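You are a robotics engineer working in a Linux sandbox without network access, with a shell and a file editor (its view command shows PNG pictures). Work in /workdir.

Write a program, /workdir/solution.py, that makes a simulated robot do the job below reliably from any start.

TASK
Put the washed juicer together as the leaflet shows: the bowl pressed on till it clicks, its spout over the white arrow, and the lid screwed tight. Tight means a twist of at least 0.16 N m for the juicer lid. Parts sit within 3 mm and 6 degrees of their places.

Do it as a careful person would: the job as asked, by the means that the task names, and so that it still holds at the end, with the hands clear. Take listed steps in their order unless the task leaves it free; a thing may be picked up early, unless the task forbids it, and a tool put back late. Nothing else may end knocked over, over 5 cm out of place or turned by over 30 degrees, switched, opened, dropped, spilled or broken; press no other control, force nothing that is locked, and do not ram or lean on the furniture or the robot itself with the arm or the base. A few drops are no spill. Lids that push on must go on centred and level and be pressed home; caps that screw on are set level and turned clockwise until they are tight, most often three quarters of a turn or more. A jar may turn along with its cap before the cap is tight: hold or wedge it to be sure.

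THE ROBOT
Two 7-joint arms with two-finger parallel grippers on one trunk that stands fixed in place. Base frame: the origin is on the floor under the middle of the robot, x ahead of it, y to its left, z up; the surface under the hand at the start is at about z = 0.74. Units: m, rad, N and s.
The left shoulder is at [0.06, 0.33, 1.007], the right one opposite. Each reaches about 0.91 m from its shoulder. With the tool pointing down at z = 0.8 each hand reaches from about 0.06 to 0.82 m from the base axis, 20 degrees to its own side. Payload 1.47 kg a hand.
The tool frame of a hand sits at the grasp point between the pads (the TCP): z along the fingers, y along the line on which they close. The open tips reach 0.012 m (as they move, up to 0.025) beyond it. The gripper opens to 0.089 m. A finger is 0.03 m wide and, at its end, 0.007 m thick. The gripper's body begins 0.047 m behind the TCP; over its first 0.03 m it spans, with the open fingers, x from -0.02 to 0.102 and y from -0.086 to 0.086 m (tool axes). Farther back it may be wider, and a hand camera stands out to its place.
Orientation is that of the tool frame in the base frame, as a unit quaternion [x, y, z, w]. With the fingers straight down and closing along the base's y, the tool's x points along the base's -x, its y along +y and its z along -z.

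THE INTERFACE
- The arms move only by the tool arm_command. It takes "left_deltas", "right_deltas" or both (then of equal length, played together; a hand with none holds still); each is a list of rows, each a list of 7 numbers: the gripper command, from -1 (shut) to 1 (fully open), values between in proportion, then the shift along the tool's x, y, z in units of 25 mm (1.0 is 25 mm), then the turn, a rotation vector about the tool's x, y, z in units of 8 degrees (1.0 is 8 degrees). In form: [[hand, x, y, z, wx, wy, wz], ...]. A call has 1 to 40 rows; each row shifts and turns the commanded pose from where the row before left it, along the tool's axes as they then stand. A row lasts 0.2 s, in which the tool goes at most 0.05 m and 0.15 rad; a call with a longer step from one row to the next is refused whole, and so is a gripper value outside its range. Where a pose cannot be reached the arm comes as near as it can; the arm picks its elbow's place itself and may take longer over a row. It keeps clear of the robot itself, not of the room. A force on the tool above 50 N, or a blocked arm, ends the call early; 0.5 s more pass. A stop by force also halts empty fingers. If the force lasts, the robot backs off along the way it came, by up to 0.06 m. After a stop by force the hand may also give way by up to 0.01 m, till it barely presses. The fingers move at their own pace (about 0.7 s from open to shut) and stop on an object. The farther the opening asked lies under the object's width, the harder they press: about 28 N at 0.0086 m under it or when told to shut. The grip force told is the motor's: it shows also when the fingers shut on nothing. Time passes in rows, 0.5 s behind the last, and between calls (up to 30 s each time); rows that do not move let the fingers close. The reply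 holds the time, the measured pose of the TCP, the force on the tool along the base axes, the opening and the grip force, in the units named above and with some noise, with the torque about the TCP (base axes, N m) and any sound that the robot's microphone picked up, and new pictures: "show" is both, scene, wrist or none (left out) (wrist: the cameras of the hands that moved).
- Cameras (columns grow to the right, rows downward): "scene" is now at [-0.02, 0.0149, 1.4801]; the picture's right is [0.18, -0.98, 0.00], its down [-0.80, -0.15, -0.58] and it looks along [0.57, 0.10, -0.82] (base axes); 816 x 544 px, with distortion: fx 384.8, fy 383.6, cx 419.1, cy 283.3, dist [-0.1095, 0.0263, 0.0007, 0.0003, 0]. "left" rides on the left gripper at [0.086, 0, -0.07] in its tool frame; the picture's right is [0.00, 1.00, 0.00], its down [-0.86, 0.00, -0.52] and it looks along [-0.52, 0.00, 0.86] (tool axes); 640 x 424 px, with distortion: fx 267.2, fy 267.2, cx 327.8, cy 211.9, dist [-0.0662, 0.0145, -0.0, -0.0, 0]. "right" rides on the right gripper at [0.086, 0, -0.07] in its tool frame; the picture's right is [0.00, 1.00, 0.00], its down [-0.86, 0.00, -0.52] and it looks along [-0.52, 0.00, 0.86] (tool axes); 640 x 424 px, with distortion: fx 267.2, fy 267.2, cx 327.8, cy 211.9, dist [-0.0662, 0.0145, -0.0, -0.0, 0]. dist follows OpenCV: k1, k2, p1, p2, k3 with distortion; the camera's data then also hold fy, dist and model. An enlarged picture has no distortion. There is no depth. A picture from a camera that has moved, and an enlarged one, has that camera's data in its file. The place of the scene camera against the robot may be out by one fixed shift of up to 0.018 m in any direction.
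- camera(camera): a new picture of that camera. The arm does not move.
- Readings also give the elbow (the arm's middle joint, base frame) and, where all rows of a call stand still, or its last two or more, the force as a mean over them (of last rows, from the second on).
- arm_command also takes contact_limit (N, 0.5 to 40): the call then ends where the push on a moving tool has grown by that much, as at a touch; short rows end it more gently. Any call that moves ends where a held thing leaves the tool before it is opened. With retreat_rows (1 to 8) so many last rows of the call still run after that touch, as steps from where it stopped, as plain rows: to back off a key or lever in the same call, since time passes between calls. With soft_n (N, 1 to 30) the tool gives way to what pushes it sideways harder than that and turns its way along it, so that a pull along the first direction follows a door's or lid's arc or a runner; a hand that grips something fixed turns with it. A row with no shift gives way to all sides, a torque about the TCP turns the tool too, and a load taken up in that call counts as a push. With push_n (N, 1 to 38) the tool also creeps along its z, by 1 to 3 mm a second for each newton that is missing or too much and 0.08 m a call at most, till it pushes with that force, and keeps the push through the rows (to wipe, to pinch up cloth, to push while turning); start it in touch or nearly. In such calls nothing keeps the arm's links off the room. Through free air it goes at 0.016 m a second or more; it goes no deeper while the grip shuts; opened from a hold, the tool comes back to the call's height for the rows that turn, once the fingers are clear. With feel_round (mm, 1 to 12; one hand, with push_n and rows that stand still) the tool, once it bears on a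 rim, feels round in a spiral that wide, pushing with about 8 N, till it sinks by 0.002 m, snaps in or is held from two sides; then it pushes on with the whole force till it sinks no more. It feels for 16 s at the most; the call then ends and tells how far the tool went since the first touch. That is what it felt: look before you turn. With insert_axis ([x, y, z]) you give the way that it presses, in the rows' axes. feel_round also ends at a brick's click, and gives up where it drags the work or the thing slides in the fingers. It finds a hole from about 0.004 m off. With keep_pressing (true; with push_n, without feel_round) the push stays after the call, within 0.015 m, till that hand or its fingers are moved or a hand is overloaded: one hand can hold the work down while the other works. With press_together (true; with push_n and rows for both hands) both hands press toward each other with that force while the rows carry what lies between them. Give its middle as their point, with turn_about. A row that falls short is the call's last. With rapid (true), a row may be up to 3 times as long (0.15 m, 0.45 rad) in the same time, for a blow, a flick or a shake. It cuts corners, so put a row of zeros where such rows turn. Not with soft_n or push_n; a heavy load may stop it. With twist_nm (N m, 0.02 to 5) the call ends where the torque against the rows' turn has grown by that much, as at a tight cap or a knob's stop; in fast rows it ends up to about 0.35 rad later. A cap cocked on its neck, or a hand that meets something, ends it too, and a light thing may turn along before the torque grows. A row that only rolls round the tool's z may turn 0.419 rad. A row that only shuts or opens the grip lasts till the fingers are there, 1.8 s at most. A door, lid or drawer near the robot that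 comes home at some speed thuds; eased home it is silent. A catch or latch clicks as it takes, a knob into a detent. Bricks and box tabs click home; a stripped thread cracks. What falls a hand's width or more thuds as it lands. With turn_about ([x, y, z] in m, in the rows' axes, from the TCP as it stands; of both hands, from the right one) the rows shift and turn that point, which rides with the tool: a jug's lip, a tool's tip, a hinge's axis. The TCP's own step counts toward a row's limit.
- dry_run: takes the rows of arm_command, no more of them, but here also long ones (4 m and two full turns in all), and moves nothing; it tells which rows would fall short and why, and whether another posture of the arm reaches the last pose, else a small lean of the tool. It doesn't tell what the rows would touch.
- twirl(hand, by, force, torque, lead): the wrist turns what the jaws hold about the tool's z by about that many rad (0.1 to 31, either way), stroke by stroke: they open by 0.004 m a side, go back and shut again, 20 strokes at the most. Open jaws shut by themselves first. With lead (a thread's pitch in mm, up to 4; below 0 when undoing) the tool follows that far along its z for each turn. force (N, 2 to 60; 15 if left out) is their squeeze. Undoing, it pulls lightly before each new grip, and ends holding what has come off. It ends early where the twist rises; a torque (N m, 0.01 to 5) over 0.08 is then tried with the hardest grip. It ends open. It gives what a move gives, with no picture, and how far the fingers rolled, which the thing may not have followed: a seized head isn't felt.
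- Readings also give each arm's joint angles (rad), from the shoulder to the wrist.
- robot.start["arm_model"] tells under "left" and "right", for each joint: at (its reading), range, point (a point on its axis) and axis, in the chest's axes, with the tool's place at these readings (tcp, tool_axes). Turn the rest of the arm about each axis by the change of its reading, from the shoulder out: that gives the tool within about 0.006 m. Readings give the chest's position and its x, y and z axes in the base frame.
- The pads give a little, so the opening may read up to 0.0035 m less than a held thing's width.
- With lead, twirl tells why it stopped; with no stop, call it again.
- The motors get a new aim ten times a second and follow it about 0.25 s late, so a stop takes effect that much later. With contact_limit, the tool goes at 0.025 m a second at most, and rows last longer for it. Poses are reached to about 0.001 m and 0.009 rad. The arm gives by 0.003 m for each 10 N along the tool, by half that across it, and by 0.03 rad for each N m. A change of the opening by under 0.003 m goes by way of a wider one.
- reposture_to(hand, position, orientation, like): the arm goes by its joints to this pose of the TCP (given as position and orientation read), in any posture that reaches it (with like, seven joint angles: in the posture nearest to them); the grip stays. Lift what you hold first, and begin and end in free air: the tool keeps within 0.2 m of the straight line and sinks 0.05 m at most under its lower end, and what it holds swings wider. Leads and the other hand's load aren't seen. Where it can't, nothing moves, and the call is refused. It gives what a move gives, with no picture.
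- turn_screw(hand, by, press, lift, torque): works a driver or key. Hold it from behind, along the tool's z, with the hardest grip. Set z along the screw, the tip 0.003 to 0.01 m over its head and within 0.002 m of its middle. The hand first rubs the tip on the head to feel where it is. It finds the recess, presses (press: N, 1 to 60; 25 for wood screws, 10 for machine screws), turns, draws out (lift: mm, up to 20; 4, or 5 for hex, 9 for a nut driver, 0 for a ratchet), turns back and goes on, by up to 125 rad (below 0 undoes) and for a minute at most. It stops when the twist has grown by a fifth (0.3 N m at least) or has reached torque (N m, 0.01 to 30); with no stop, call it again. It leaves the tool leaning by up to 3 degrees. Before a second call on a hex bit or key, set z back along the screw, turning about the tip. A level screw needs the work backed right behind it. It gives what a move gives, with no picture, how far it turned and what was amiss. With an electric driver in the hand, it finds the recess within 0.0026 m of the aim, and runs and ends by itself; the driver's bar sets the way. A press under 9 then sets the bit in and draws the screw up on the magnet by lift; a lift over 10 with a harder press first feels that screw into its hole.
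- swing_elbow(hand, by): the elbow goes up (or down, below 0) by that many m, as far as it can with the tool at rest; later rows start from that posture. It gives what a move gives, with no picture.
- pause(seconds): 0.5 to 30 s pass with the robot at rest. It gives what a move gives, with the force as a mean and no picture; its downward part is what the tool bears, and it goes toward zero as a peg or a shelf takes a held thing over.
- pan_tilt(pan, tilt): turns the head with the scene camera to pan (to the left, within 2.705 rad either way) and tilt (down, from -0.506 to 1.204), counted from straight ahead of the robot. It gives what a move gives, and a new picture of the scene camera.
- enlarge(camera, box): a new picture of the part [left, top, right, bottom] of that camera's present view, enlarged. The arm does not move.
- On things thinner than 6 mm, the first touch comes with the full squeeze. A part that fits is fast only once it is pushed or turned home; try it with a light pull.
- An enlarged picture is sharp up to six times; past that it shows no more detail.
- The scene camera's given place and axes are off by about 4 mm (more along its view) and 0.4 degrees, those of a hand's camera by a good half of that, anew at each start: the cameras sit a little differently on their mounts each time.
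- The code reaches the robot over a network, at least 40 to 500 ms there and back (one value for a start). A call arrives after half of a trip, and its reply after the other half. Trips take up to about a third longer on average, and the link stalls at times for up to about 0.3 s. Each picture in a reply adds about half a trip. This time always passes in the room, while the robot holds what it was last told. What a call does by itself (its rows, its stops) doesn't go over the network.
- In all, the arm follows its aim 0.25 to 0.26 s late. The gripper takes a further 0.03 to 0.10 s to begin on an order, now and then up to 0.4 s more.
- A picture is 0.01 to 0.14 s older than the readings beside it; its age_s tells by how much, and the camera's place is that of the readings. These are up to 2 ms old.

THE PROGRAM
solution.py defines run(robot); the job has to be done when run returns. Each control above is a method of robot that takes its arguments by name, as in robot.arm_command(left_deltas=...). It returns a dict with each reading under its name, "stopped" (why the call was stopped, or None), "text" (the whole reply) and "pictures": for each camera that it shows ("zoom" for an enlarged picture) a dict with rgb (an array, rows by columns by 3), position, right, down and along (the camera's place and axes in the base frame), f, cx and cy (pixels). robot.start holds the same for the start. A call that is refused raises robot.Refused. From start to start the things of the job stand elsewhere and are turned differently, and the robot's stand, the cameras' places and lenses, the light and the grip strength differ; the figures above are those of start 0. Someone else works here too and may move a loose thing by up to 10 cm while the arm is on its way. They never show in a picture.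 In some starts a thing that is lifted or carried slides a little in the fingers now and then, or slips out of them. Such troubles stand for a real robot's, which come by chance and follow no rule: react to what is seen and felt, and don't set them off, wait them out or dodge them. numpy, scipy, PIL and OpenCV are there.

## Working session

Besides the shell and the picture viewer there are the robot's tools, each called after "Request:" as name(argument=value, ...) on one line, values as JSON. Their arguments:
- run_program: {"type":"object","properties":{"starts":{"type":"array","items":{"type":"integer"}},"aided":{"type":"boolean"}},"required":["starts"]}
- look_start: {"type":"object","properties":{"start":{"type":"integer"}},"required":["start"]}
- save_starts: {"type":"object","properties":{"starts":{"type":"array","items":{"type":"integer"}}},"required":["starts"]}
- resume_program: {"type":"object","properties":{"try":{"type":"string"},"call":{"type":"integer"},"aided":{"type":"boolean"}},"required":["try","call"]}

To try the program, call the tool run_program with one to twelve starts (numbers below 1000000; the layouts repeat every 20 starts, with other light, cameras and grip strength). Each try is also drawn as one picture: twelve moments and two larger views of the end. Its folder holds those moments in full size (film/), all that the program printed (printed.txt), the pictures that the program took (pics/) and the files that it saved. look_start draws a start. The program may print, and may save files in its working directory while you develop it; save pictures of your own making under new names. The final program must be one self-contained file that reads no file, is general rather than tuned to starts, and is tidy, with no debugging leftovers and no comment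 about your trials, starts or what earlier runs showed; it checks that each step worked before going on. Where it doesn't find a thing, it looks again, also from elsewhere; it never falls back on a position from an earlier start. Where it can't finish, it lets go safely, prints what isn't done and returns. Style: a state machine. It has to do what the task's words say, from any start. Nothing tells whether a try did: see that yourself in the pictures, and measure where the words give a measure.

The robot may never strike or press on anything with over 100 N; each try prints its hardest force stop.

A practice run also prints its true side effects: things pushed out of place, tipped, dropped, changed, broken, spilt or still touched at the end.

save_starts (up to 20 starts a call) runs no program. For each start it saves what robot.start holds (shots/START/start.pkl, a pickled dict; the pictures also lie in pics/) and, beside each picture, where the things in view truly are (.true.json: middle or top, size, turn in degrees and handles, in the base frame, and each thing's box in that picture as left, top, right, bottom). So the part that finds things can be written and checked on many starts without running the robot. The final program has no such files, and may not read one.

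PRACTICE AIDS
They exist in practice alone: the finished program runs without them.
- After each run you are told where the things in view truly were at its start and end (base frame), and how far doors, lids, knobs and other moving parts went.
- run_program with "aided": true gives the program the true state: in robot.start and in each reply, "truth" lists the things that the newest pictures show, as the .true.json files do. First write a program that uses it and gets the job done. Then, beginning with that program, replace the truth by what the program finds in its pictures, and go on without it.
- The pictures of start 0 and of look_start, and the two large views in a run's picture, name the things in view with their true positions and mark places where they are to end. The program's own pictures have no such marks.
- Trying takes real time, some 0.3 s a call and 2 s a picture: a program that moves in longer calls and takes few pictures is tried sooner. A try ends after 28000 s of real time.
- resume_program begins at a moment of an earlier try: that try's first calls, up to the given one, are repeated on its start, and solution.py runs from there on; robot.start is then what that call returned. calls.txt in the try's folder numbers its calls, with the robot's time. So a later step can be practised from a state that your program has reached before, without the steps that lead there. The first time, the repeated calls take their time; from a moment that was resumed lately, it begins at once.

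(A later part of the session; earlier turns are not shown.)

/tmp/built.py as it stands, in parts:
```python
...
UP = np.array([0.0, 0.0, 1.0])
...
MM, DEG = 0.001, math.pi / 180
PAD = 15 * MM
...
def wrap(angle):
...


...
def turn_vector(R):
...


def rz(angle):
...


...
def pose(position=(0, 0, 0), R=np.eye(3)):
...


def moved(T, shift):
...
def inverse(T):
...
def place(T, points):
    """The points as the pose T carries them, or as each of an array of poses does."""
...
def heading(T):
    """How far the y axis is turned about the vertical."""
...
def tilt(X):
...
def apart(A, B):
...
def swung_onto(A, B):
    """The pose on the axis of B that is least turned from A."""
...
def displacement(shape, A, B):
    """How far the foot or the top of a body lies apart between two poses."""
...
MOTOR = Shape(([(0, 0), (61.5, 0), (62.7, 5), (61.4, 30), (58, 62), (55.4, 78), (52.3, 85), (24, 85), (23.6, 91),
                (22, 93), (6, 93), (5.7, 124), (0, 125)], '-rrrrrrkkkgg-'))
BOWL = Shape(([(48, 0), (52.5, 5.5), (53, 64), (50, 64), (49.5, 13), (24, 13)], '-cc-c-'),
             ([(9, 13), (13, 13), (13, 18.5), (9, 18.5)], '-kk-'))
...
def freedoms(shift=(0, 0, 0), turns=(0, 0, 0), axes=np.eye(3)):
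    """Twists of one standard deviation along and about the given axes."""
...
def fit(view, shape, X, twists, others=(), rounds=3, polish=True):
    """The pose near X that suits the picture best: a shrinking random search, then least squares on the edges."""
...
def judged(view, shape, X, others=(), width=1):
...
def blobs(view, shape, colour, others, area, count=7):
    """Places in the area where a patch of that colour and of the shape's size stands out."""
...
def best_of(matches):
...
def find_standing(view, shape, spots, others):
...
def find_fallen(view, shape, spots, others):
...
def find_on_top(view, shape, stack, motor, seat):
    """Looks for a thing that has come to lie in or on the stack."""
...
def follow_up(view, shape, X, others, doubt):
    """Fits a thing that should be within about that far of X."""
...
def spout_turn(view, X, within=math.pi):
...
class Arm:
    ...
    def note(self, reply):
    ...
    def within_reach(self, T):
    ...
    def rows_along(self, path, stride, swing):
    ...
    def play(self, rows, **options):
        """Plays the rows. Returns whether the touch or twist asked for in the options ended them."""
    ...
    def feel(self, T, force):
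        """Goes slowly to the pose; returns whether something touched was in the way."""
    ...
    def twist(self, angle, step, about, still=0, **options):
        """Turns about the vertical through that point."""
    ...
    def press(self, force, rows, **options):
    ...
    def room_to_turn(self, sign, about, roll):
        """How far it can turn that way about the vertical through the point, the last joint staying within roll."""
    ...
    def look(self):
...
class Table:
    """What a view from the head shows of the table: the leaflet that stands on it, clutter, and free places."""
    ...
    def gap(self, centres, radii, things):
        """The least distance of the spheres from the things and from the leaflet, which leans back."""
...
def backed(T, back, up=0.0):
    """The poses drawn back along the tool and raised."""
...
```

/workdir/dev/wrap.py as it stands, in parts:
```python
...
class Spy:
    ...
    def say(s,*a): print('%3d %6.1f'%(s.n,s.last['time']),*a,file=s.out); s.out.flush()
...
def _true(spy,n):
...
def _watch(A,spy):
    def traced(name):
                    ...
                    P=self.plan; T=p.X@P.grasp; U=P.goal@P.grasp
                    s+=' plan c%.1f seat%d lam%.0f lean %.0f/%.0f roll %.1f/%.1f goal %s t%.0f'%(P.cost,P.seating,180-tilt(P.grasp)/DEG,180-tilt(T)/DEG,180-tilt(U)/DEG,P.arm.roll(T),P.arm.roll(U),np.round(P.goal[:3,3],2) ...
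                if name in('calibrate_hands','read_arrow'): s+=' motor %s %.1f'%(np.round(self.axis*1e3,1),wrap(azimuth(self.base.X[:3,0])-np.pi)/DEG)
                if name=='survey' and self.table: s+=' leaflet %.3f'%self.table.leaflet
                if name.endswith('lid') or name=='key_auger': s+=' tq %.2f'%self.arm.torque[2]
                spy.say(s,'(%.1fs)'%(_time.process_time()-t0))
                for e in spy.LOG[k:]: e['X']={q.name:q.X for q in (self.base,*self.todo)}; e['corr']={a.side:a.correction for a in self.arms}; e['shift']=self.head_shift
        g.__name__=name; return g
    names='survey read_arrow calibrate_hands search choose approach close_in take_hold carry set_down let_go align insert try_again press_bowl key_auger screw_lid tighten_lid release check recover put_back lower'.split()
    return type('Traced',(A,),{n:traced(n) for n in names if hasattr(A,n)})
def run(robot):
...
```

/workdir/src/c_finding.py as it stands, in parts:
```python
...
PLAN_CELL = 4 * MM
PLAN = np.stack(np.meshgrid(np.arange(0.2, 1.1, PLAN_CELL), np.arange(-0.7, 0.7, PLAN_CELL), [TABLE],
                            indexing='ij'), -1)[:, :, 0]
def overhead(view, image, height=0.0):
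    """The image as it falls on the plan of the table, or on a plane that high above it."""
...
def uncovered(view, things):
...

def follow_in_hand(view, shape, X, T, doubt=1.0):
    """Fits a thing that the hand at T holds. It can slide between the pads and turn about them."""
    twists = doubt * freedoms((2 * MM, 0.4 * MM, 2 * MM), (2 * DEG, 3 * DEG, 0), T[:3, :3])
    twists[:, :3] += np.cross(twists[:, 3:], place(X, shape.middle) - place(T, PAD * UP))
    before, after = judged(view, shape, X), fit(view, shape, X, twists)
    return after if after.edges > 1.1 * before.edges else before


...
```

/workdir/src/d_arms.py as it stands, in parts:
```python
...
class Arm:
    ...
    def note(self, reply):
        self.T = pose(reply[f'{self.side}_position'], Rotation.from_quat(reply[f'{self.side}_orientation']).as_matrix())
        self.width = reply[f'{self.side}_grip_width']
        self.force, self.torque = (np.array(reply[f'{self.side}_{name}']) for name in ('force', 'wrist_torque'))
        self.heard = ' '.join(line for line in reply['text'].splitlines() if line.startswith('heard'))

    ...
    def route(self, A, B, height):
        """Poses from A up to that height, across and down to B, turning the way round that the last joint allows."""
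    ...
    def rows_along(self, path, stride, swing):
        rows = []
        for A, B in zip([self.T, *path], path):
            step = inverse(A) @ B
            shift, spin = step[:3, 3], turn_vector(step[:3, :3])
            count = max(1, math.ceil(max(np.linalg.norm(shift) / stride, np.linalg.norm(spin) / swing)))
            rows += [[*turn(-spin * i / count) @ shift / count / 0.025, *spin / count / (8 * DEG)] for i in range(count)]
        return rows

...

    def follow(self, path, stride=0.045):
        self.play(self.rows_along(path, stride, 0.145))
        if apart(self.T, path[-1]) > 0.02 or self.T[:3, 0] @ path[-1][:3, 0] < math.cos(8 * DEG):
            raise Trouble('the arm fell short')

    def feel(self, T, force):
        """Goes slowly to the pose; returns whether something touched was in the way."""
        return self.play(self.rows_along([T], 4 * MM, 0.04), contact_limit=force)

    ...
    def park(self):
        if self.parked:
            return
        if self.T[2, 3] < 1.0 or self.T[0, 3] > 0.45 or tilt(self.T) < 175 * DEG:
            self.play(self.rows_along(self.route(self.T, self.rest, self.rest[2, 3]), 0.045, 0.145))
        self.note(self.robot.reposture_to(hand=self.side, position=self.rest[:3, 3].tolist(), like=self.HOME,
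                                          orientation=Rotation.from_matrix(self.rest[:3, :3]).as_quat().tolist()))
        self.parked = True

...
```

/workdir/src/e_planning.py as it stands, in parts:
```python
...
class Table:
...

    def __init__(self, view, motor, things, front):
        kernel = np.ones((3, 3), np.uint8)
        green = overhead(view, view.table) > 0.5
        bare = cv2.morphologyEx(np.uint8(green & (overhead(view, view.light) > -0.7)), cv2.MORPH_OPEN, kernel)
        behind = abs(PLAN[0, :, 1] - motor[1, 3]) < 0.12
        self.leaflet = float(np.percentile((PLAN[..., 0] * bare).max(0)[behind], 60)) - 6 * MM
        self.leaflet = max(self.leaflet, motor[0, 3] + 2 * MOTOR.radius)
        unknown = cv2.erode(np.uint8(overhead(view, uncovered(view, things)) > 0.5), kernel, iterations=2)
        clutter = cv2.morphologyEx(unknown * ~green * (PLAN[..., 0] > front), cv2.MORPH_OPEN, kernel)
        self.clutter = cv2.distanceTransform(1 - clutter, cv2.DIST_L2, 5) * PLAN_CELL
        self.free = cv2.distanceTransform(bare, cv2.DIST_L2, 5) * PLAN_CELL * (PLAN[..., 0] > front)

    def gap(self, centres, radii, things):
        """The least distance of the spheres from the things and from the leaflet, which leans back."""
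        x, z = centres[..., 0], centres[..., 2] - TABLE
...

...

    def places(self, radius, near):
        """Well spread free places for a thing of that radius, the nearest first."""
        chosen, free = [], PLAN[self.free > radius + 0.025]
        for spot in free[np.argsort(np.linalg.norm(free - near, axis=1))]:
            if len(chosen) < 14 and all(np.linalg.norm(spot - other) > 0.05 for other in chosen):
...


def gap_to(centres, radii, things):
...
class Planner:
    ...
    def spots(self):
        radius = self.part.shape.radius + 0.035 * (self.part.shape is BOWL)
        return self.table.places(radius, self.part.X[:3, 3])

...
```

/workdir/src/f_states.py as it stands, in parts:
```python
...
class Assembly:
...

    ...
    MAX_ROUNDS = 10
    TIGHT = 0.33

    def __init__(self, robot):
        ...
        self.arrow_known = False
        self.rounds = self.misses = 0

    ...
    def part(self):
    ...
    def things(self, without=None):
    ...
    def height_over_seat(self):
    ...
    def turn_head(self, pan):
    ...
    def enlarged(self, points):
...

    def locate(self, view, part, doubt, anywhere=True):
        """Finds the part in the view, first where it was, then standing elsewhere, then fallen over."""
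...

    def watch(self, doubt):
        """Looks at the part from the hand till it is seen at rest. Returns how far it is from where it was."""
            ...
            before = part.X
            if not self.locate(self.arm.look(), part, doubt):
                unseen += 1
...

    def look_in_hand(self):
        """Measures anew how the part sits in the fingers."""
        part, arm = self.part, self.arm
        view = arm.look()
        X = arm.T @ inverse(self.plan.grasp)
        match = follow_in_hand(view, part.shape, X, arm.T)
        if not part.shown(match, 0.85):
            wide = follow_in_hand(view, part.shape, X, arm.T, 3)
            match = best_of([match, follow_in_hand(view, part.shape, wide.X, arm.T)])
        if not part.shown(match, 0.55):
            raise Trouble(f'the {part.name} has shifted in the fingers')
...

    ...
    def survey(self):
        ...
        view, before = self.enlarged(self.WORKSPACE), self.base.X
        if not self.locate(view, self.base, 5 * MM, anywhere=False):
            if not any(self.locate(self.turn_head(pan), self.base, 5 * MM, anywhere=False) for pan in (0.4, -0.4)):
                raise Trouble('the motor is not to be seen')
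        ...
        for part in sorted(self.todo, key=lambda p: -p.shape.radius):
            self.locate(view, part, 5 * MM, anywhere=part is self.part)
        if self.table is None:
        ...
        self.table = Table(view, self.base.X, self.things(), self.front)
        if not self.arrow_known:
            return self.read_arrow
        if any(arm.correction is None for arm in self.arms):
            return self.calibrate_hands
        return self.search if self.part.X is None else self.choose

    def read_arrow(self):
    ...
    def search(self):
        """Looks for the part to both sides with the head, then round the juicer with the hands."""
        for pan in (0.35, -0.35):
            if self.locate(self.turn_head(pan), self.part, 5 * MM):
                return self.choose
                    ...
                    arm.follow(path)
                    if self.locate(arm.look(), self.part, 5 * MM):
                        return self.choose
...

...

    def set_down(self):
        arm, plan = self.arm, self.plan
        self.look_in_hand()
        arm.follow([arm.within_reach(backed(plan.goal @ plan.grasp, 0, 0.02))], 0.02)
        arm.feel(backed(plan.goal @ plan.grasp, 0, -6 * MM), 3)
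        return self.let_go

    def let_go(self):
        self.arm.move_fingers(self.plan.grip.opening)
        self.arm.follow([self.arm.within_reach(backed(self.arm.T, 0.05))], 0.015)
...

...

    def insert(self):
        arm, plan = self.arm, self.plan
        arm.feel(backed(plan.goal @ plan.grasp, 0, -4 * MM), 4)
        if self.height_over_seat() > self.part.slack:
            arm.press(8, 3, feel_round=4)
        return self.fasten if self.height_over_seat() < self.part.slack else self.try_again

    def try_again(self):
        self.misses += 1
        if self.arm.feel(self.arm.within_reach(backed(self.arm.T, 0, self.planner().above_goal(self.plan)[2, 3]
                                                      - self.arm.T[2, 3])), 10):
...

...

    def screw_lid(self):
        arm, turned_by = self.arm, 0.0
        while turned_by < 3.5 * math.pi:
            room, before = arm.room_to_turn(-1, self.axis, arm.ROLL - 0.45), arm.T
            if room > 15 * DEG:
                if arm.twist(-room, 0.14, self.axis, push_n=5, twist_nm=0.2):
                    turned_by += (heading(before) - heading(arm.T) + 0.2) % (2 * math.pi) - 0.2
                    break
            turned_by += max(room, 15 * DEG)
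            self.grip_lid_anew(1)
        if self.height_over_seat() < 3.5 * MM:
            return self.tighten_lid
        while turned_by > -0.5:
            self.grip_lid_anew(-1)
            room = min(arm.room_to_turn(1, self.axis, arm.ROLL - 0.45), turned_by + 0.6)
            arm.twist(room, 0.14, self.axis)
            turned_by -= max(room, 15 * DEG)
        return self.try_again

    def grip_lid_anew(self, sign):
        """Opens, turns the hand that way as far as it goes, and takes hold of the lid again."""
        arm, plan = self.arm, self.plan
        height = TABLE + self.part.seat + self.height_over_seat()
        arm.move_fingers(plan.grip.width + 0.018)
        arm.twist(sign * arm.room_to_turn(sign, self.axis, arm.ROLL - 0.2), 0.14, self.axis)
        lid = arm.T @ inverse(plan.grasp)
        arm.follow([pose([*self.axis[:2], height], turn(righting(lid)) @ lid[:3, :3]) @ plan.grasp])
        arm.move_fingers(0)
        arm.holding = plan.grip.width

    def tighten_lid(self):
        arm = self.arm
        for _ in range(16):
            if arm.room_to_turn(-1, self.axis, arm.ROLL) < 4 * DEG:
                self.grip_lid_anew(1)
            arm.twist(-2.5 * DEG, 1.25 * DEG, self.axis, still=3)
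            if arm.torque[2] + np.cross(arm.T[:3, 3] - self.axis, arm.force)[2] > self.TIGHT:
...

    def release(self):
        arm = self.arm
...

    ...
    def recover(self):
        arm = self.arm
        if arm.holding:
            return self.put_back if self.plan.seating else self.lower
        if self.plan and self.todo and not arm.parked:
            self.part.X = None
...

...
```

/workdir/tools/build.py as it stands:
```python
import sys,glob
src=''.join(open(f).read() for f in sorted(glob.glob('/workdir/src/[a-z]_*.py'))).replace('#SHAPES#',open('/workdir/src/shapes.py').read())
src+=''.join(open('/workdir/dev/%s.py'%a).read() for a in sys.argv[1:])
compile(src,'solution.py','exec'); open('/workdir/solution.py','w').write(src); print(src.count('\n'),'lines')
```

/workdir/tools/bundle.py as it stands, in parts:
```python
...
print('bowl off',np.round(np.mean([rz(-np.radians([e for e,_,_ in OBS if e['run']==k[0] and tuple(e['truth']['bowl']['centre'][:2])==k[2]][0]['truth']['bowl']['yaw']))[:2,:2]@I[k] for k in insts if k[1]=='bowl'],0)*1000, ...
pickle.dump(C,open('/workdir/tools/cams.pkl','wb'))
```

```bash
cd /workdir && cat > dev/e_sv.py <<'EOF'

def _arm(robot, side, command):
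    a=Arm.__new__(Arm); sign=1 if side=='left' else -1
    a.robot,a.side=robot,side; a.shoulder=np.array([0.06,sign*0.33,1.007]); a.command,a.holding,a.parked,a.correction=command,None,False,None
    a.note(robot.start); return a
def run(robot):
    a=_arm(robot,'left',-1.0); C=a.T.copy()
    def go(d,stride=0.004,**o):
        nonlocal C
        T=moved(C,np.array(d)*MM); a.T=C; a.play(a.rows_along([T],stride,0.1),**o); C=T
        print(d,stride,list(o),'err',np.round((a.T-C)[:3,3]*1e3,1),np.round(turn_vector(a.T[:3,:3]@C[:3,:3].T)/DEG,2))
    for d,s,o in [((0,0,20),.004,{}),((0,0,-20),.004,{}),((0,0,0),.004,{}),((0,0,-20),.004,dict(contact_limit=4)),((0,0,-20),.004,dict(contact_limit=4)),((0,0,0),.004,{}),((0,0,40),.02,{}),((0,0,-40),.004,dict(contact_limit=4)),((0,0,-4),.002,dict(contact_limit=4)),((0,0,-4),.002,dict(contact_limit=4)),
       ((0,0,8),.004,{}),((1,0,0),.004,{}),((1,0,0),.004,{}),((0,1,0),.004,{}),((0,1,0),.004,{}),((-2,-2,0),.004,{}),((0,0,50),.02,{}),((-50,30,0),.02,{}),((50,-30,0),.02,{}),((0,0,-45),.02,{}),((0,0,-5),.002,{}),((0,0,-5),.002,{})]:
        go(d,s,**o)
    print(robot.arm_command(left_deltas=[[-1,0,0,0,0,0,0]])['text'])
EOF
python3 tools/build.py e_sv
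```

```text
1470 lines
```

Request:
resume_program(try="019_start3", call=68)

```text
start 3: the program ran to its end; ended at 156 s after 23 calls; force stops 0; side effects: jc sieve is still touched; picture: runs/025_start3/film.png
truly, at the start (base frame, m): juicer sieve middle [0.411, 0.052, 0.771], turned -40.0 degrees; juicer auger middle [0.593, -0.04, 0.773], turned -14.0 degrees; juicer pusher middle [0.482, -0.071, 0.773], turned -97.0 degrees; juicer bowl middle [0.63, 0.342, 0.772], turned -74.0 degrees; juicer lid middle [0.457, 0.343, 0.782], turned 168.0 degrees; blue bottle hood middle [0.465, 0.465, 0.762], turned 90.0 degrees; juicer motor middle [0.57, 0.075, 0.802], turned -90.0 degrees; pink bottle hood middle [0.555, 0.465, 0.762], turned 90.0 degrees; yellow bottle collar middle [0.455, 0.555, 0.751], turned 90.0 degrees; yellow bottle hood middle [0.645, 0.465, 0.762], turned 90.0 degrees
truly, at the end (base frame, m): juicer sieve middle [0.571, 0.075, 0.885], turned -23.0 degrees; juicer auger middle [0.593, -0.04, 0.773], turned -14.0 degrees; juicer pusher middle [0.482, -0.071, 0.773], turned -97.0 degrees; juicer bowl middle [0.549, 0.064, 0.857], turned -90.0 degrees; juicer lid middle [0.457, 0.343, 0.782], turned 168.0 degrees; juicer motor middle [0.57, 0.075, 0.802], turned -90.0 degrees; juicer leaflet middle [0.869, 0.106, 0.873], turned -93.0 degrees; filter seal middle [0.53, -0.715, 0.76], turned 90.0 degrees; mineral cartridge middle [0.605, -0.575, 0.785], turned 90.0 degrees; filter seal middle [0.53, -0.79, 0.76], turned 90.0 degrees; seal board middle [0.53, -0.79, 0.749], turned -90.0 degrees; sediment cartridge middle [0.655, -0.505, 0.785], turned 90.0 degrees; filter seal middle [0.53, -0.865, 0.76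], turned 90.0 degrees
(0, 0, 20) 0.004 [] err [-0.5  0.7 -0.4] [0.03 0.11 0.01]
(0, 0, -20) 0.004 [] err [ 0.3  1.2 -0.3] [0.03 0.1  0.12]
(0, 0, 0) 0.004 [] err [ 0.2  1.  -0.3] [0.03 0.11 0.01]
(0, 0, -20) 0.004 ['contact_limit'] err [ 0.4  0.6 -0.7] [0.03 0.11 0.01]
(0, 0, -20) 0.004 ['contact_limit'] err [0.4 0.2 0. ] [0.03 0.1  0.12]
(0, 0, 0) 0.004 [] err [0.4 0.1 0.2] [0.03 0.11 0.01]
(0, 0, 40) 0.02 [] err [-0.2  0.6  1.1] [0. 0. 0.]
(0, 0, -40) 0.004 ['contact_limit'] err [0.1 0.6 0.5] [0.03 0.11 0.01]
(0, 0, -4) 0.002 ['contact_limit'] err [0.1 0.3 0.3] [0.03 0.11 0.01]
(0, 0, -4) 0.002 ['contact_limit'] err [0.4 1.2 0.3] [0.03 0.11 0.01]
(0, 0, 8) 0.004 [] err [ 0.5  0.3 -0.2] [0.03 0.11 0.01]
(1, 0, 0) 0.004 [] err [ 0.3  0.5 -0.7] [0.03 0.11 0.01]
(1, 0, 0) 0.004 [] err [0.5 0.7 0.1] [0.03 0.11 0.01]
(0, 1, 0) 0.004 [] err [ 0.2  0.6 -0.4] [0.03 0.11 0.01]
(0, 1, 0) 0.004 [] err [ 0.2  0.7 -0.5] [0.03 0.11 0.01]
(-2, -2, 0) 0.004 [] err [0.4 0.4 0.6] [0.03 0.11 0.01]
(0, 0, 50) 0.02 [] err [ 0.6  0.6 -0.3] [0.03 0.11 0.01]
(-50, 30, 0) 0.02 [] err [ 0.7  1.1 -0.6] [0.03 0.1  0.12]
(50, -30, 0) 0.02 [] err [ 1.1  0.6 -0.7] [0.03 0.11 0.01]
(0, 0, -45) 0.02 [] err [ 0.6  0.3 -0.4] [0.03 0.11 0.01]
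(0, 0, -5) 0.002 [] err [ 1.   0.6 -0.1] [0.03 0.11 0.01]
(0, 0, -5) 0.002 [] err [1.1 0.5 0.6] [0.03 0.11 0.01]
time: 155.9
left_position: [0.5471, 0.0323, 0.9352]
left_orientation: [0.962, -0.261, 0.022, -0.078]
left_force: [0.1, -0.1, -1.1]
left_mean force: [0.32, 0.01, -0.9]
left_wrist_torque: [-0.04, 0.03, 0.0]
left_grip_width: 0.0063
left_gripper_force: 21.8
left_joint angles: [0.035, 0.461, 0.705, 1.637, -0.487, 1.211, 0.351]
left_elbow: [0.225, 0.2917, 1.2496]
right_position: [0.3601, -0.6201, 1.0599]
right_orientation: [0.927, -0.375, 0.0, -0.001]
right_force: [0.2, 0.1, 0.0]
right_mean force: [-0.15, 0.18, 0.01]
right_wrist_torque: [0.0, -0.01, 0.01]
right_grip_width: 0.0891
right_gripper_force: 0.0
right_joint angles: [-0.784, -0.209, 0.012, 1.997, 0.003, 1.356, -0.003]
right_elbow: [0.0541, -0.3221, 1.3067]
left joints allow a turn about the tool's z of: [3.665, -2.793]
chest position: [-0.0001, 0.0, 1.0071]
chest axes: [[1.0, 0.0, 0.0], [0.0, 1.0, 0.0], [0.0, 0.0, 1.0]]
head pan, tilt: [0.0, 0.901]
```

```bash
cd /workdir && python3 - <<'EOF'
import re
def sub(f,a,b,n=1):
    s=open(f).read(); assert s.count(a)>=1,(f,a); assert n!=1 or s.count(a)==1,(f,a,s.count(a)); open(f,'w').write(s.replace(a,b))
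A='src/d_arms.py'
sub(A,"""        self.width = reply[f'{self.side}_grip_width']
""","""        self.aim, self.width = self.T, reply[f'{self.side}_grip_width']
""")
sub(A,"zip([self.T, *path], path)","zip([self.aim, *path], path)")
sub(A,"""    def follow(self, path, stride=0.045):
        self.play(self.rows_along(path, stride, 0.145))
""","""    def travel(self, path, stride, swing, **options):
        \"\"\"Plays the path. Rows count from the commanded pose, round which the measured one scatters.\"\"\"
        stopped = self.play(self.rows_along(path, stride, swing), **options)
        if not stopped and apart(self.T, path[-1]) < 2.5 * MM:
            self.aim = moved(self.T, 0.7 * (path[-1] - self.T)[:3, 3])
        return stopped

    def follow(self, path, stride=0.045):
        self.travel(path, stride, 0.145)
""")
sub(A,"return self.play(self.rows_along([T], 4 * MM, 0.04), contact_limit=force)","return self.travel([T], 4 * MM, 0.04, contact_limit=force)")
sub(A,"self.play(self.rows_along(self.route(self.T, self.rest, self.rest[2, 3]), 0.045, 0.145))","self.travel(self.route(self.T, self.rest, self.rest[2, 3]), 0.045, 0.145)")

C='src/c_finding.py'
sub(C,'''def follow_in_hand(view, shape, X, T, doubt=1.0):
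    """Fits a thing that the hand at T holds. It can slide between the pads and turn about them."""
    twists = doubt * freedoms((2 * MM, 0.4 * MM, 2 * MM), (2 * DEG, 3 * DEG, 0), T[:3, :3])
    twists[:, :3] += np.cross(twists[:, 3:], place(X, shape.middle) - place(T, PAD * UP))
    before, after = judged(view, shape, X), fit(view, shape, X, twists)
    return after if after.edges > 1.1 * before.edges else before
''','''def follow_in_hand(view, shape, X, T, by_wall, doubt=1.0):
    """Fits a thing that the hand at T holds. It can slide between the pads and turn about them; held by its wall,
    it can sag as well."""
    give, sag, gain = (1.2 * MM, 3 * DEG, 1.0) if by_wall else (0.4 * MM, 2 * DEG, 1.1)
    twists = doubt * freedoms((2 * MM, give, 2 * MM), (sag, 3 * DEG, 0), T[:3, :3])
    twists[:, :3] += np.cross(twists[:, 3:], place(X, shape.middle) - place(T, PAD * UP))
    before, after = judged(view, shape, X), fit(view, shape, X, twists)
    return after if after.edges > gain * before.edges else before
''')

P='src/e_planning.py'
sub(P,'''    def __init__(self, view, motor, things, front):
        kernel = np.ones((3, 3), np.uint8)
        green = overhead(view, view.table) > 0.5
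        bare = cv2.morphologyEx(np.uint8(green & (overhead(view, view.light) > -0.7)), cv2.MORPH_OPEN, kernel)
        behind = abs(PLAN[0, :, 1] - motor[1, 3]) < 0.12
        self.leaflet = float(np.percentile((PLAN[..., 0] * bare).max(0)[behind], 60)) - 6 * MM
        self.leaflet = max(self.leaflet, motor[0, 3] + 2 * MOTOR.radius)
        unknown = cv2.erode(np.uint8(overhead(view, uncovered(view, things)) > 0.5), kernel, iterations=2)
        clutter = cv2.morphologyEx(unknown * ~green * (PLAN[..., 0] > front), cv2.MORPH_OPEN, kernel)
        self.clutter = cv2.distanceTransform(1 - clutter, cv2.DIST_L2, 5) * PLAN_CELL
        self.free = cv2.distanceTransform(bare, cv2.DIST_L2, 5) * PLAN_CELL * (PLAN[..., 0] > front)
''','''    def __init__(self):
        self.leaflet, self.front = 0.0, math.inf
        self.ever_bare = np.zeros(PLAN.shape[:2], bool)
        self.clutter = self.free = None

    def update(self, view, motor, things):
        """What the things hide counts as bare table where it was seen bare before."""
        def cleaned(cells):
            return cv2.morphologyEx(np.uint8(cells), cv2.MORPH_OPEN, np.ones((3, 3), np.uint8)) > 0

        def distance_from(cells):
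            return cv2.distanceTransform(np.uint8(~cells), cv2.DIST_L2, 5) * PLAN_CELL

        green = overhead(view, view.table) > 0.5
        bare = cleaned(green & (overhead(view, view.light) > -0.7))
        behind = abs(PLAN[0, :, 1] - motor[1, 3]) < 0.12
        foot = float(np.percentile((PLAN[..., 0] * bare).max(0)[behind], 60)) - 6 * MM
        self.leaflet = max(self.leaflet, foot, motor[0, 3] + 2 * MOTOR.radius)
        self.front = min(self.front, *(X[0, 3] for _, X in things)) if self.clutter is None else self.front
        between = (PLAN[..., 0] > self.front) & (PLAN[..., 0] < self.leaflet)
        hidden = distance_from(overhead(view, uncovered(view, things)) < overhead(view, view.open) - 0.5) < 0.01
        shown = distance_from(overhead(view, view.open) < 0.5) > 0.01
        self.clutter = distance_from(cleaned(shown & ~hidden & ~green & (PLAN[..., 0] > self.front)))
        self.free = distance_from(~(bare | hidden)) * between
''')
sub(P,'''        self.ever_bare = np.zeros(PLAN.shape[:2], bool)
''','')
sub(P,'''        """What the things hide counts as bare table where it was seen bare before."""
''','')
sub(P,'''    def places(self, radius, near):
        """Well spread free places for a thing of that radius, the nearest first."""
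        chosen, free = [], PLAN[self.free > radius + 0.025]
''','''    def places(self, radius, near, things):
        """Well spread places for a thing of that radius that are clear of the others, the nearest first."""
        chosen, free = [], PLAN[self.free > radius + 0.012]
        free = free[gap_to(free[:, None] + np.outer([0.01, 0.04], UP), radius, things) > 0.02]
''')
sub(P,"return self.table.places(radius, self.part.X[:3, 3])","return self.table.places(radius, self.part.X[:3, 3], self.things + self.stack)")
EOF
grep -n "self.table\b\|self.front" src/f_states.py
```

```text
18:        self.head_shift, self.front = np.zeros(3), math.inf
19:        self.table = self.plan = self.scene = None
48:        return Planner(self.table, self.part, [(p.shape, p.X) for p in self.todo[1:] if p.X is not None], stack)
78:            area = PLAN[..., 0] < (self.table.leaflet if self.table else self.WORKSPACE[:, 0].max())
145:        if self.table is None:
146:            self.front = min(X[0, 3] for _, X in self.things())
147:        self.table = Table(view, self.base.X, self.things(), self.front)
```

```bash
cd /workdir && cat > tools/ed.py <<'EOF'
def sub(f,a,b,n=1):
    f='/workdir/src/'+{'a':'a_geometry','b':'b_vision','c':'c_finding','d':'d_arms','e':'e_planning','f':'f_states'}[f]+'.py' if len(f)==1 else f
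    s=open(f).read(); assert s.count(a)>=1,(f,a); assert n!=1 or s.count(a)==1,(f,a,s.count(a)); open(f,'w').write(s.replace(a,b))
def between(f,a,z,b):
    """replace from the start of a up to the start of z"""
    f='/workdir/src/'+{'a':'a_geometry','b':'b_vision','c':'c_finding','d':'d_arms','e':'e_planning','f':'f_states'}[f]+'.py' if len(f)==1 else f
    s=open(f).read(); assert s.count(a)==1,(f,a,s.count(a)); i=s.index(a); j=s.index(z,i+1); open(f,'w').write(s[:i]+b+s[j:])
EOF
python3 - <<'EOF'
import sys; sys.path.insert(0,'/workdir/tools')
from ed import *
between('e','    def __init__(self):\n        self.leaflet','    def gap(','''    def __init__(self, view, motor, things, earlier):
        def cleaned(cells):
            return cv2.morphologyEx(np.uint8(cells), cv2.MORPH_OPEN, np.ones((3, 3), np.uint8)) > 0

        def distance_from(cells):
            return cv2.distanceTransform(np.uint8(~cells), cv2.DIST_L2, 5) * PLAN_CELL

        x, green, shown = PLAN[..., 0], overhead(view, view.table) > 0.5, overhead(view, view.open) > 0.5
        bare = cleaned(green & (overhead(view, view.light) > -0.7))
        hidden = distance_from(shown & (overhead(view, uncovered(view, things)) < 0.5)) < 0.01
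        behind = abs(PLAN[0, :, 1] - motor[1, 3]) < 0.12
        foot = float(np.percentile((x * bare).max(0)[behind], 60)) - 6 * MM
        self.leaflet = max(foot, earlier.leaflet if earlier else motor[0, 3] + 2 * MOTOR.radius)
        self.front = earlier.front if earlier else min(X[0, 3] for _, X in things)
        self.clutter = distance_from(cleaned((distance_from(~shown) > 0.01) & ~hidden & ~green & (x > self.front)))
        self.free = distance_from(~(bare | hidden) | (x > self.leaflet)) * (x > self.front)

''')
sub('f','self.head_shift, self.front = np.zeros(3), math.inf','self.head_shift = np.zeros(3)')
sub('f','''        if self.table is None:
            self.front = min(X[0, 3] for _, X in self.things())
        self.table = Table(view, self.base.X, self.things(), self.front)
        if not self.arrow_known:
            return self.read_arrow
        if any(arm.correction is None for arm in self.arms):
            return self.calibrate_hands
''','''        if not self.arrow_known:
            return self.read_arrow
        if any(arm.correction is None for arm in self.arms):
            return self.calibrate_hands
        self.table = Table(view, self.base.X, self.things(), self.table)
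''')
between('f','    def locate(','    def watch(','''    def locate(self, view, part, doubt, fallen=False):
        """Finds the part in the view, first where it was, then standing elsewhere, then, if asked, fallen over."""
        others, shape = self.things(part), part.shape
        matches = [] if part.X is None else [follow_up(view, shape, part.X, others, doubt)]
        if not part.shown(best_of(matches), 0.8):
            area = PLAN[..., 0] < (self.table.leaflet if self.table else self.WORKSPACE[:, 0].max())
            spots = blobs(view, shape, part.colour, others, area)
            matches.append(find_standing(view, shape, spots, others))
            if fallen and not part.shown(best_of(matches), 0.9):
                matches.append(find_fallen(view, shape, spots[:4], others))
                matches.append(find_on_top(view, shape, self.base.shape, self.base.X, part.seat))
        for match in sorted(filter(part.shown, matches), key=lambda match: -match.score):
            X = match.X if part.X is None else swung_onto(part.X, match.X)
            angle, seen = spout_turn(view, X) if shape is BOWL else (0.0, 1.0)
            if seen > 0.3:
                part.X = X @ pose(R=rz(angle))
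                return True
        return False

''')
sub('f',"if not self.locate(self.arm.look(), part, doubt):","if not self.locate(self.arm.look(), part, doubt, fallen=tilt(first) > 10 * DEG):")
sub('f',"""        if not self.locate(view, self.base, 5 * MM, anywhere=False):
            if not any(self.locate(self.turn_head(pan), self.base, 5 * MM, anywhere=False) for pan in (0.4, -0.4)):""",
"""        if not self.locate(view, self.base, 5 * MM):
            if not any(self.locate(self.turn_head(pan), self.base, 5 * MM) for pan in (0.4, -0.4)):""")
sub('f',"anywhere=part is self.part)","fallen=part is self.part and self.rounds >= 1)")
sub('f',"""        for pan in (0.35, -0.35):
            if self.locate(self.turn_head(pan), self.part, 5 * MM):""","""        for pan in (0.0, 0.35, -0.35):
            self.turn_head(pan)
            if self.locate(self.enlarged(self.WORKSPACE @ rz(pan).T), self.part, 5 * MM, fallen=True):""")
sub('f',"if self.locate(arm.look(), self.part, 5 * MM):","if self.locate(arm.look(), self.part, 5 * MM, fallen=True):")
sub('f','''        X = arm.T @ inverse(self.plan.grasp)
        match = follow_in_hand(view, part.shape, X, arm.T)
        if not part.shown(match, 0.85):
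            wide = follow_in_hand(view, part.shape, X, arm.T, 3)
            match = best_of([match, follow_in_hand(view, part.shape, wide.X, arm.T)])
''','''        X, by_wall = arm.T @ inverse(self.plan.grasp), self.plan.grip.radius > 0
        match = follow_in_hand(view, part.shape, X, arm.T, by_wall)
        if not part.shown(match, 0.85) or displacement(part.shape, X, match.X) > 4 * MM:
            wide = follow_in_hand(view, part.shape, X, arm.T, by_wall, 3)
            match = best_of(follow_in_hand(view, part.shape, Y, arm.T, by_wall) for Y in (match.X, wide.X))
''')
between('f','    def set_down(','    def let_go(','''    def set_down(self):
        arm, plan = self.arm, self.plan
        self.look_in_hand()
        for height in (0.02, -6 * MM):
            if arm.feel(arm.within_reach(backed(plan.goal @ plan.grasp, 0, height)), 3):
                break
        return self.let_go

''')
between('f','    def insert(','    def try_again(','''    def insert(self):
        arm, plan = self.arm, self.plan
        arm.feel(backed(plan.goal @ plan.grasp, 0, -4 * MM), 4)
        if self.height_over_seat() > self.part.slack and self.misses:
            arm.press(8, 3, feel_round=4)
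            if plan.grip.radius:
                self.look_in_hand()
        return self.fasten if self.height_over_seat() < self.part.slack else self.try_again

''')
between('f','    def screw_lid(','    def grip_lid_anew(','''    def screw_lid(self):
        """Turns the lid under a light push, slowly enough to stop before the end of the thread."""
        arm = self.arm
        while self.lid_turn < 3.5 * math.pi:
            room, before = arm.room_to_turn(-1, self.axis, arm.ROLL - 0.45), heading(arm.T)
            if room < 15 * DEG:
                self.lid_turn += 15 * DEG
                self.grip_lid_anew(1)
                continue
            met = arm.twist(-room, 3.5 * DEG, self.axis, push_n=5, twist_nm=0.14)
            self.lid_turn += max((before - heading(arm.T) + 0.2) % (2 * math.pi) - 0.2, 15 * DEG)
            if met:
                return self.tighten_lid
        return self.unscrew_lid

    def tighten_lid(self):
        arm = self.arm
        for _ in range(12):
            if arm.room_to_turn(-1, self.axis, arm.ROLL) < 4 * DEG:
                self.grip_lid_anew(1)
            arm.twist(-2 * DEG, DEG, self.axis, still=3)
            if arm.torque[2] + np.cross(arm.T[:3, 3] - self.axis, arm.force)[2] > self.TIGHT:
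                return self.release if self.height_over_seat() < 3.5 * MM else self.unscrew_lid
        return self.screw_lid

    def unscrew_lid(self):
        arm = self.arm
        while self.lid_turn > -0.5:
            self.grip_lid_anew(-1)
            room = min(arm.room_to_turn(1, self.axis, arm.ROLL - 0.45), self.lid_turn + 0.6)
            arm.twist(room, 0.1, self.axis)
            self.lid_turn -= max(room, 15 * DEG)
        self.lid_turn = 0.0
        return self.try_again

''')
between('f','    def tighten_lid(self):\n        arm = self.arm\n        for _ in range(16)','    def release(','')
sub('f',"self.rounds = self.misses = 0","self.rounds = self.misses = self.lid_turn = 0")
sub('f',"TIGHT = 0.33","TIGHT = 0.28")
sub('f','''        if arm.holding:
            return self.put_back if self.plan.seating else self.lower
''','''        if arm.holding and not self.plan.seating:
            return self.lower
        if arm.holding and apart(arm.T @ inverse(self.plan.grasp), self.plan.goal) > self.part.slack + 4 * MM:
            return self.put_back
''')
sub('dev/wrap.py',"tighten_lid release","tighten_lid unscrew_lid release")
sub('dev/wrap.py',"""    return type('Traced',(A,),{n:traced(n) for n in names if hasattr(A,n)})""","""    def look_in_hand(self):
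        v,X=A.look_in_hand(self); tr=_true(spy,self.part.name); m=place(X,self.part.shape.middle)
        if tr: spy.say('    in hand err %s tilt %.1f/%d'%(np.round((m-tr[0])*1e3,1),tilt(X)/DEG,tr[1]))
        return v,X
    return type('Traced',(A,),dict({n:traced(n) for n in names if hasattr(A,n)},look_in_hand=look_in_hand))""")
EOF
python3 tools/build.py wrap; grep -n "self.table" src/f_states.py
```

```text
1544 lines
19:        self.table = self.plan = self.scene = None
48:        return Planner(self.table, self.part, [(p.shape, p.X) for p in self.todo[1:] if p.X is not None], stack)
78:            area = PLAN[..., 0] < (self.table.leaflet if self.table else self.WORKSPACE[:, 0].max())
145:        self.table = Table(view, self.base.X, self.things(), self.table)
```

Request:
run_program(starts=[11,15,2,6], aided=true)

```text
start 11: the program ran to its end; ended at 290 s after 163 calls; force stops 0; side effects: none; picture: runs/026_start11/film.png
truly, at the start (base frame, m): juicer sieve middle [0.768, -0.221, 0.771], turned -52.0 degrees; juicer auger middle [0.635, -0.236, 0.773], turned -121.0 degrees; juicer pusher middle [0.537, -0.085, 0.773], turned 112.0 degrees; juicer bowl middle [0.706, 0.184, 0.772], turned 178.0 degrees; juicer lid middle [0.516, 0.08, 0.782], turned -93.0 degrees; juicer motor middle [0.67, -0.075, 0.802], turned -90.0 degrees; blue bottle hood middle [0.565, 0.315, 0.762], turned 90.0 degrees
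truly, at the end (base frame, m): juicer sieve middle [0.67, -0.075, 0.87], turned 9.0 degrees; juicer auger middle [0.67, -0.075, 0.877], turned -146.0 degrees; juicer pusher middle [0.669, -0.074, 0.947], turned 97.0 degrees; juicer bowl middle [0.649, -0.086, 0.857], turned -90.0 degrees; juicer lid middle [0.67, -0.075, 0.922], turned -100.0 degrees; yellow bottle collar middle [0.555, 0.405, 0.751], turned 90.0 degrees; blue baby bottle middle [0.565, 0.925, 0.8], turned -130.0 degrees
The juicer is put together.

start 15: the program ran to its end; ended at 335 s after 171 calls; force stops 0; side effects: none; picture: runs/026_start15/film.png
truly, at the start (base frame, m): juicer sieve middle [0.628, -0.065, 0.771], turned 17.0 degrees; juicer auger middle [0.745, 0.012, 0.773], turned -56.0 degrees; juicer pusher middle [0.493, -0.013, 0.773], turned 2.0 degrees; juicer bowl middle [0.64, 0.336, 0.772], turned 174.0 degrees; juicer lid middle [0.473, 0.218, 0.782], turned -86.0 degrees; blue bottle hood middle [0.515, 0.465, 0.762], turned 90.0 degrees; juicer motor middle [0.62, 0.075, 0.802], turned -90.0 degrees; pink bottle hood middle [0.605, 0.465, 0.762], turned 90.0 degrees
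truly, at the end (base frame, m): juicer sieve middle [0.62, 0.075, 0.87], turned 48.0 degrees; juicer pusher middle [0.621, 0.076, 0.947], turned 67.0 degrees; juicer bowl middle [0.599, 0.064, 0.857], turned -90.0 degrees; juicer lid middle [0.62, 0.075, 0.922], turned -100.0 degrees; yellow bottle collar middle [0.505, 0.555, 0.751], turned 90.0 degrees; blue bottle hood middle [0.515, 0.465, 0.762], turned 90.0 degrees; filter seal middle [0.58, -0.715, 0.76], turned 90.0 degrees; blue bottle collar middle [0.595, 0.555, 0.751], turned 90.0 degrees; mineral cartridge middle [0.655, -0.575, 0.785], turned 90.0 degrees; filter seal middle [0.58, -0.79, 0.76], turned 90.0 degrees; pink bottle hood middle [0.605, 0.465, 0.762], turned 90.0 degrees; seal board middle [0.58, -0.79, 0.749], turned -90.0 degrees; filter seal middle [0.58, -0.865, 0.76], turned 90.0 degrees; baby bottle caddy middle [0.645, 0.775, 0.76], turned -90.0 degrees
The juicer is put together.

start 2: the program ran to its end; ended at 603 s after 298 calls; force stops 0; side effects: none; picture: runs/026_start2/film.png
truly, at the start (base frame, m): juicer sieve middle [0.695, -0.195, 0.771], turned 19.0 degrees; juicer auger middle [0.524, -0.239, 0.773], turned 32.0 degrees; juicer pusher middle [0.436, -0.135, 0.773], turned -161.0 degrees; juicer bowl middle [0.622, 0.225, 0.772], turned 166.0 degrees; juicer lid middle [0.414, 0.059, 0.782], turned 72.0 degrees; juicer motor middle [0.57, -0.025, 0.802], turned -90.0 degrees
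truly, at the end (base frame, m): juicer sieve middle [0.57, -0.025, 0.87], turned 49.0 degrees; juicer auger middle [0.57, -0.025, 0.877], turned 15.0 degrees; juicer pusher middle [0.569, -0.025, 0.947], turned -87.0 degrees; juicer bowl middle [0.552, -0.041, 0.857], turned -75.0 degrees; juicer lid middle [0.57, -0.025, 0.922], turned 43.0 degrees; yellow bottle collar middle [0.455, 0.455, 0.751], turned 90.0 degrees; mineral cartridge middle [0.605, -0.675, 0.785], turned 90.0 degrees; baby bottle caddy middle [0.595, 0.675, 0.76], turned -90.0 degrees; blue bottle collar middle [0.545, 0.455, 0.751], turned 90.0 degrees; filter seal middle [0.53, -0.815, 0.76], turned 90.0 degrees; sediment cartridge middle [0.655, -0.605, 0.785], turned 90.0 degrees; blue bottle hood middle [0.465, 0.365, 0.762], turned 90.0 degrees; pink bottle hood middle [0.555, 0.365, 0.762], turned 90.0 degrees; filter seal middle [0.53, -0.89, 0.76], turned 90.0 degrees; pink bottle collar middle [0.635, 0.455, 0.751], turned 90.0 degrees; blue baby bottle middle [0.465, 0.975, 0.8], turned -130.0 degrees
The juicer is put together.

start 6: the program ran to its end; ended at 597 s after 288 calls; force stops 0; side effects: none; picture: runs/026_start6/film.png
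truly, at the start (base frame, m): juicer sieve middle [0.692, -0.131, 0.771], turned -23.0 degrees; juicer auger middle [0.479, -0.032, 0.773], turned 4.0 degrees; juicer pusher middle [0.439, 0.072, 0.773], turned -86.0 degrees; juicer bowl middle [0.709, 0.289, 0.772], turned -70.0 degrees; juicer lid middle [0.469, 0.28, 0.782], turned 139.0 degrees; juicer motor middle [0.62, 0.025, 0.802], turned -90.0 degrees; blue bottle hood middle [0.515, 0.415, 0.762], turned 90.0 degrees; pink bottle hood middle [0.605, 0.415, 0.762], turned 90.0 degrees; yellow bottle collar middle [0.505, 0.505, 0.751], turned 90.0 degrees
truly, at the end (base frame, m): juicer sieve middle [0.621, 0.026, 0.87], turned -41.0 degrees; juicer pusher middle [0.622, 0.025, 0.947], turned -71.0 degrees; juicer bowl middle [0.599, 0.015, 0.857], turned -92.0 degrees; juicer lid middle [0.621, 0.026, 0.922], turned 105.0 degrees; yellow bottle collar middle [0.505, 0.505, 0.751], turned 90.0 degrees; blue bottle hood middle [0.515, 0.415, 0.762], turned 90.0 degrees; filter seal middle [0.58, -0.765, 0.76], turned 90.0 degrees; mineral cartridge middle [0.655, -0.625, 0.785], turned 90.0 degrees; blue bottle collar middle [0.595, 0.505, 0.751], turned 90.0 degrees; filter seal middle [0.58, -0.84, 0.76], turned 90.0 degrees; baby bottle caddy middle [0.645, 0.725, 0.76], turned -90.0 degrees; pink bottle hood middle [0.605, 0.415, 0.762], turned 90.0 degrees; seal board middle [0.58, -0.84, 0.749], turned -90.0 degrees; sediment cartridge middle [0.705, -0.555, 0.785], turned 90.0 degrees
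The juicer is put together.
```

```bash
cd /workdir && grep -n -v "survey\|choose\|approach\|close_in" runs/026_start2/trace.txt | cut -c1-170 | head -70
```

```text
2:  5    8.9 read_arr bowl   l at [616 192 771] t0 err [-11.6  -9.4  -1.1] t0 yaw -0.4 motor [561.4 -32.9 740. ] -0.3 (0.1s)
3: 19   53.4 calibrat bowl   r at [616 192 771] t0 err [-11.6  -9.4  -1.1] t0 yaw -0.4 motor [569.7 -25.5 740. ] -0.3 (0.6s)
8: 34   86.2 take_hol bowl   l at [633 202 780] t1 err [0.5 0.4 0.1] t0 yaw 2.8 w 4.7 over -76.9 (0.1s)
9: 36   91.3 carry    bowl   l at [510  10 910] t1 w 4.7 over 53.1 (0.0s)
10: 37   91.3     in hand err [ 0.5  1.  -0.1] tilt 0.6/0
11: 39   94.3     in hand err [0.1 0.9 0.2] tilt 0.8/0
12: 42   98.8     in hand err [0.3 0.3 0.7] tilt 1.1/0
13: 43  100.3 align    bowl   l at [570 -25 867] t1 w 4.7 over 10.0 (0.4s)
14: 44  102.0     .. arm_command ['heard: snap'] stopped in row 4 (left hand): the force on the tool changed by as much as was asked; the commanded pose now lies on the r
15: 44  102.0 insert   bowl   l at [569 -25 857] t1 w 4.7 over 0.3 (0.0s)
16: 44  102.0 press_bo bowl   l at [569 -25 857] t1 w 4.7 over 0.3 (0.0s)
17: 46  105.4 release  bowl   l at [631 202 773] t0 (0.0s)
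18: 47  105.4 check    bowl   l (0.1s)
23: 62  133.2 take_hol sieve  r at [ 694 -197  778] t0 err [-0.1  2.   1.6] t2 w 6.8 over -92.9 (0.1s)
24: 64  137.5 carry    sieve  r at [509 -59 933] t1 w 6.8 over 62.3 (0.0s)
25: 65  137.5     in hand err [-0.2 -0.8  0.2] tilt 2.3/2
26: 67  140.3     in hand err [-0.7 -1.1  0.4] tilt 1.0/0
27: 68  141.9 align    sieve  r at [570 -25 932] t1 w 6.8 over 61.3 (0.3s)
28: 69  146.5 insert   sieve  r at [569 -25 870] t1 w 6.8 over -0.8 (0.0s)
29: 71  149.4 release  sieve  r at [ 695 -197  772] t0 (0.0s)
30: 72  149.4 check    sieve  r (0.1s)
35: 87  176.1 take_hol auger  r at [ 525 -240  781] t0 err [0.9 1.2 0. ] t0 w 15.8 over -96.5 (0.1s)
36: 89  180.1 carry    auger  r at [508 -60 952] t0 w 15.8 over 74.1 (0.0s)
37: 90  180.1     in hand err [-0.1 -0.6  0.1] tilt 0.0/0
38: 92  182.8     in hand err [ 0.5 -0.4  0.8] tilt 0.0/0
39: 93  184.4 align    auger  r at [569 -26 944] t0 w 15.8 over 67.0 (0.2s)
40: 94  188.3 insert   auger  r at [569 -24 893] t1 w 15.8 over 15.6 (0.0s)
41: 95  189.6     .. arm_command [] stopped in row 3 (right hand): the torque grew by the amount asked; the commanded pose is now the measured one
42: 96  192.3 key_auge auger  r at [571 -24 878] t0 w 15.8 over 0.3 tq -0.02 (0.0s)
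43: 98  196.2 release  auger  r at [ 524 -240  773] t0 (0.0s)
44: 99  196.2 check    auger  r (0.1s)
49:114  224.9 take_hol lid    r at [413  59 789] t0 err [-0.  -0.3 -0.5] t0 w 44.8 over -133.0 (0.1s)
50:116  228.9 carry    lid    r at [508 -59 969] t0 w 44.8 over 46.1 (0.0s)
51:117  228.9     in hand err [-1.3 -0.5  0.4] tilt 0.1/0
52:119  231.5     in hand err [-0.7 -1.3 -0.3] tilt 0.0/0
53:120  233.1 align    lid    r at [569 -25 964] t0 w 44.8 over 41.3 (0.2s)
54:121  236.3 insert   lid    r at [570 -24 928] t0 w 44.8 over 5.2 (0.0s)
55:128  272.3     .. arm_command ['heard: pop'] stopped in row 25 (right hand): the torque grew by the amount asked; the commanded pose is now the measured one
56:128  272.3 screw_li lid    r at [570 -26 921] t0 w 44.6 over -1.2 tq -0.01 (0.0s)
57:140  294.6 tighten_ lid    r at [571 -26 921] t0 w 44.6 over -1.2 tq 0.04 (0.0s)
58:141  297.4     .. arm_command [] stopped in row 5 (right hand): the torque grew by the amount asked; the commanded pose is now the measured one
59:141  297.4 screw_li lid    r at [571 -27 921] t0 w 44.6 over -1.3 tq -0.04 (0.0s)
60:153  319.7 tighten_ lid    r at [570 -28 922] t0 w 44.6 over -0.7 tq 0.08 (0.0s)
61:158  333.8     .. arm_command [] stopped in row 4 (right hand): the torque grew by the amount asked; the commanded pose is now the measured one
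62:158  333.8 screw_li lid    r at [570 -25 921] t0 w 43.5 over -1.4 tq -0.06 (0.0s)
63:170  356.1 tighten_ lid    r at [570 -24 921] t0 w 43.5 over -1.3 tq 0.06 (0.1s)
64:171  357.8     .. arm_command [] stopped in row 5 (right hand): the torque grew by the amount asked; the commanded pose is now the measured one
65:171  357.8 screw_li lid    r at [570 -25 921] t0 w 43.5 over -1.3 tq -0.07 (0.0s)
66:183  379.9 tighten_ lid    r at [571 -25 921] t0 w 43.5 over -1.4 tq 0.05 (0.1s)
67:184  381.5     .. arm_command [] stopped in row 3 (right hand): the torque grew by the amount asked; the commanded pose is now the measured one
68:184  381.5 screw_li lid    r at [570 -25 921] t0 w 43.5 over -1.4 tq -0.07 (0.0s)
69:196  403.9 tighten_ lid    r at [570 -25 921] t0 w 43.5 over -1.5 tq 0.01 (0.1s)
70:197  405.2     .. arm_command [] stopped in row 3 (right hand): the torque grew by the amount asked; the commanded pose is now the measured one
71:197  405.2 screw_li lid    r at [570 -24 921] t0 w 43.5 over -1.4 tq 0.07 (0.0s)
72:209  427.6 tighten_ lid    r at [570 -25 921] t0 w 43.5 over -1.4 tq 0.05 (0.1s)
73:210  428.9     .. arm_command [] stopped in row 3 (right hand): the torque grew by the amount asked; the commanded pose is now the measured one
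74:210  428.9 screw_li lid    r at [571 -24 921] t0 w 43.5 over -1.5 tq -0.05 (0.0s)
75:222  451.2 tighten_ lid    r at [571 -25 921] t0 w 43.5 over -1.3 tq 0.16 (0.1s)
76:223  457.2     .. arm_command [] stopped in row 17 (right hand): the torque grew by the amount asked; the commanded pose is now the measured one
77:223  457.2 screw_li lid    r at [571 -25 921] t0 w 43.5 over -1.5 tq -0.09 (0.0s)
78:235  479.5 tighten_ lid    r at [572 -25 921] t0 w 43.5 over -1.3 tq -0.01 (0.0s)
79:236  480.7     .. arm_command [] stopped in row 3 (right hand): the torque grew by the amount asked; the commanded pose is now the measured one
80:236  480.7 screw_li lid    r at [572 -25 921] t0 w 43.5 over -1.2 tq -0.06 (0.0s)
81:248  503.6 tighten_ lid    r at [572 -26 921] t0 w 43.5 over -1.2 tq 0.10 (0.0s)
82:253  517.4     .. arm_command [] stopped in row 3 (right hand): the torque grew by the amount asked; the commanded pose is now the measured one
83:253  517.4 screw_li lid    r at [570 -25 921] t0 w 44.8 over -1.9 tq -0.07 (0.0s)
84:265  540.5 tighten_ lid    r at [570 -25 921] t0 w 44.8 over -1.8 tq 0.01 (0.1s)
85:266  541.9     .. arm_command ['heard: snap'] stopped in row 3 (right hand): the torque grew by the amount asked; the commanded pose is now the measured one
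86:266  541.9 screw_li lid    r at [569 -25 921] t0 w 44.8 over -1.8 tq -0.24 (0.0s)
87:268  546.3 tighten_ lid    r at [569 -25 921] t0 w 44.8 over -1.9 tq 0.43 (0.0s)
```

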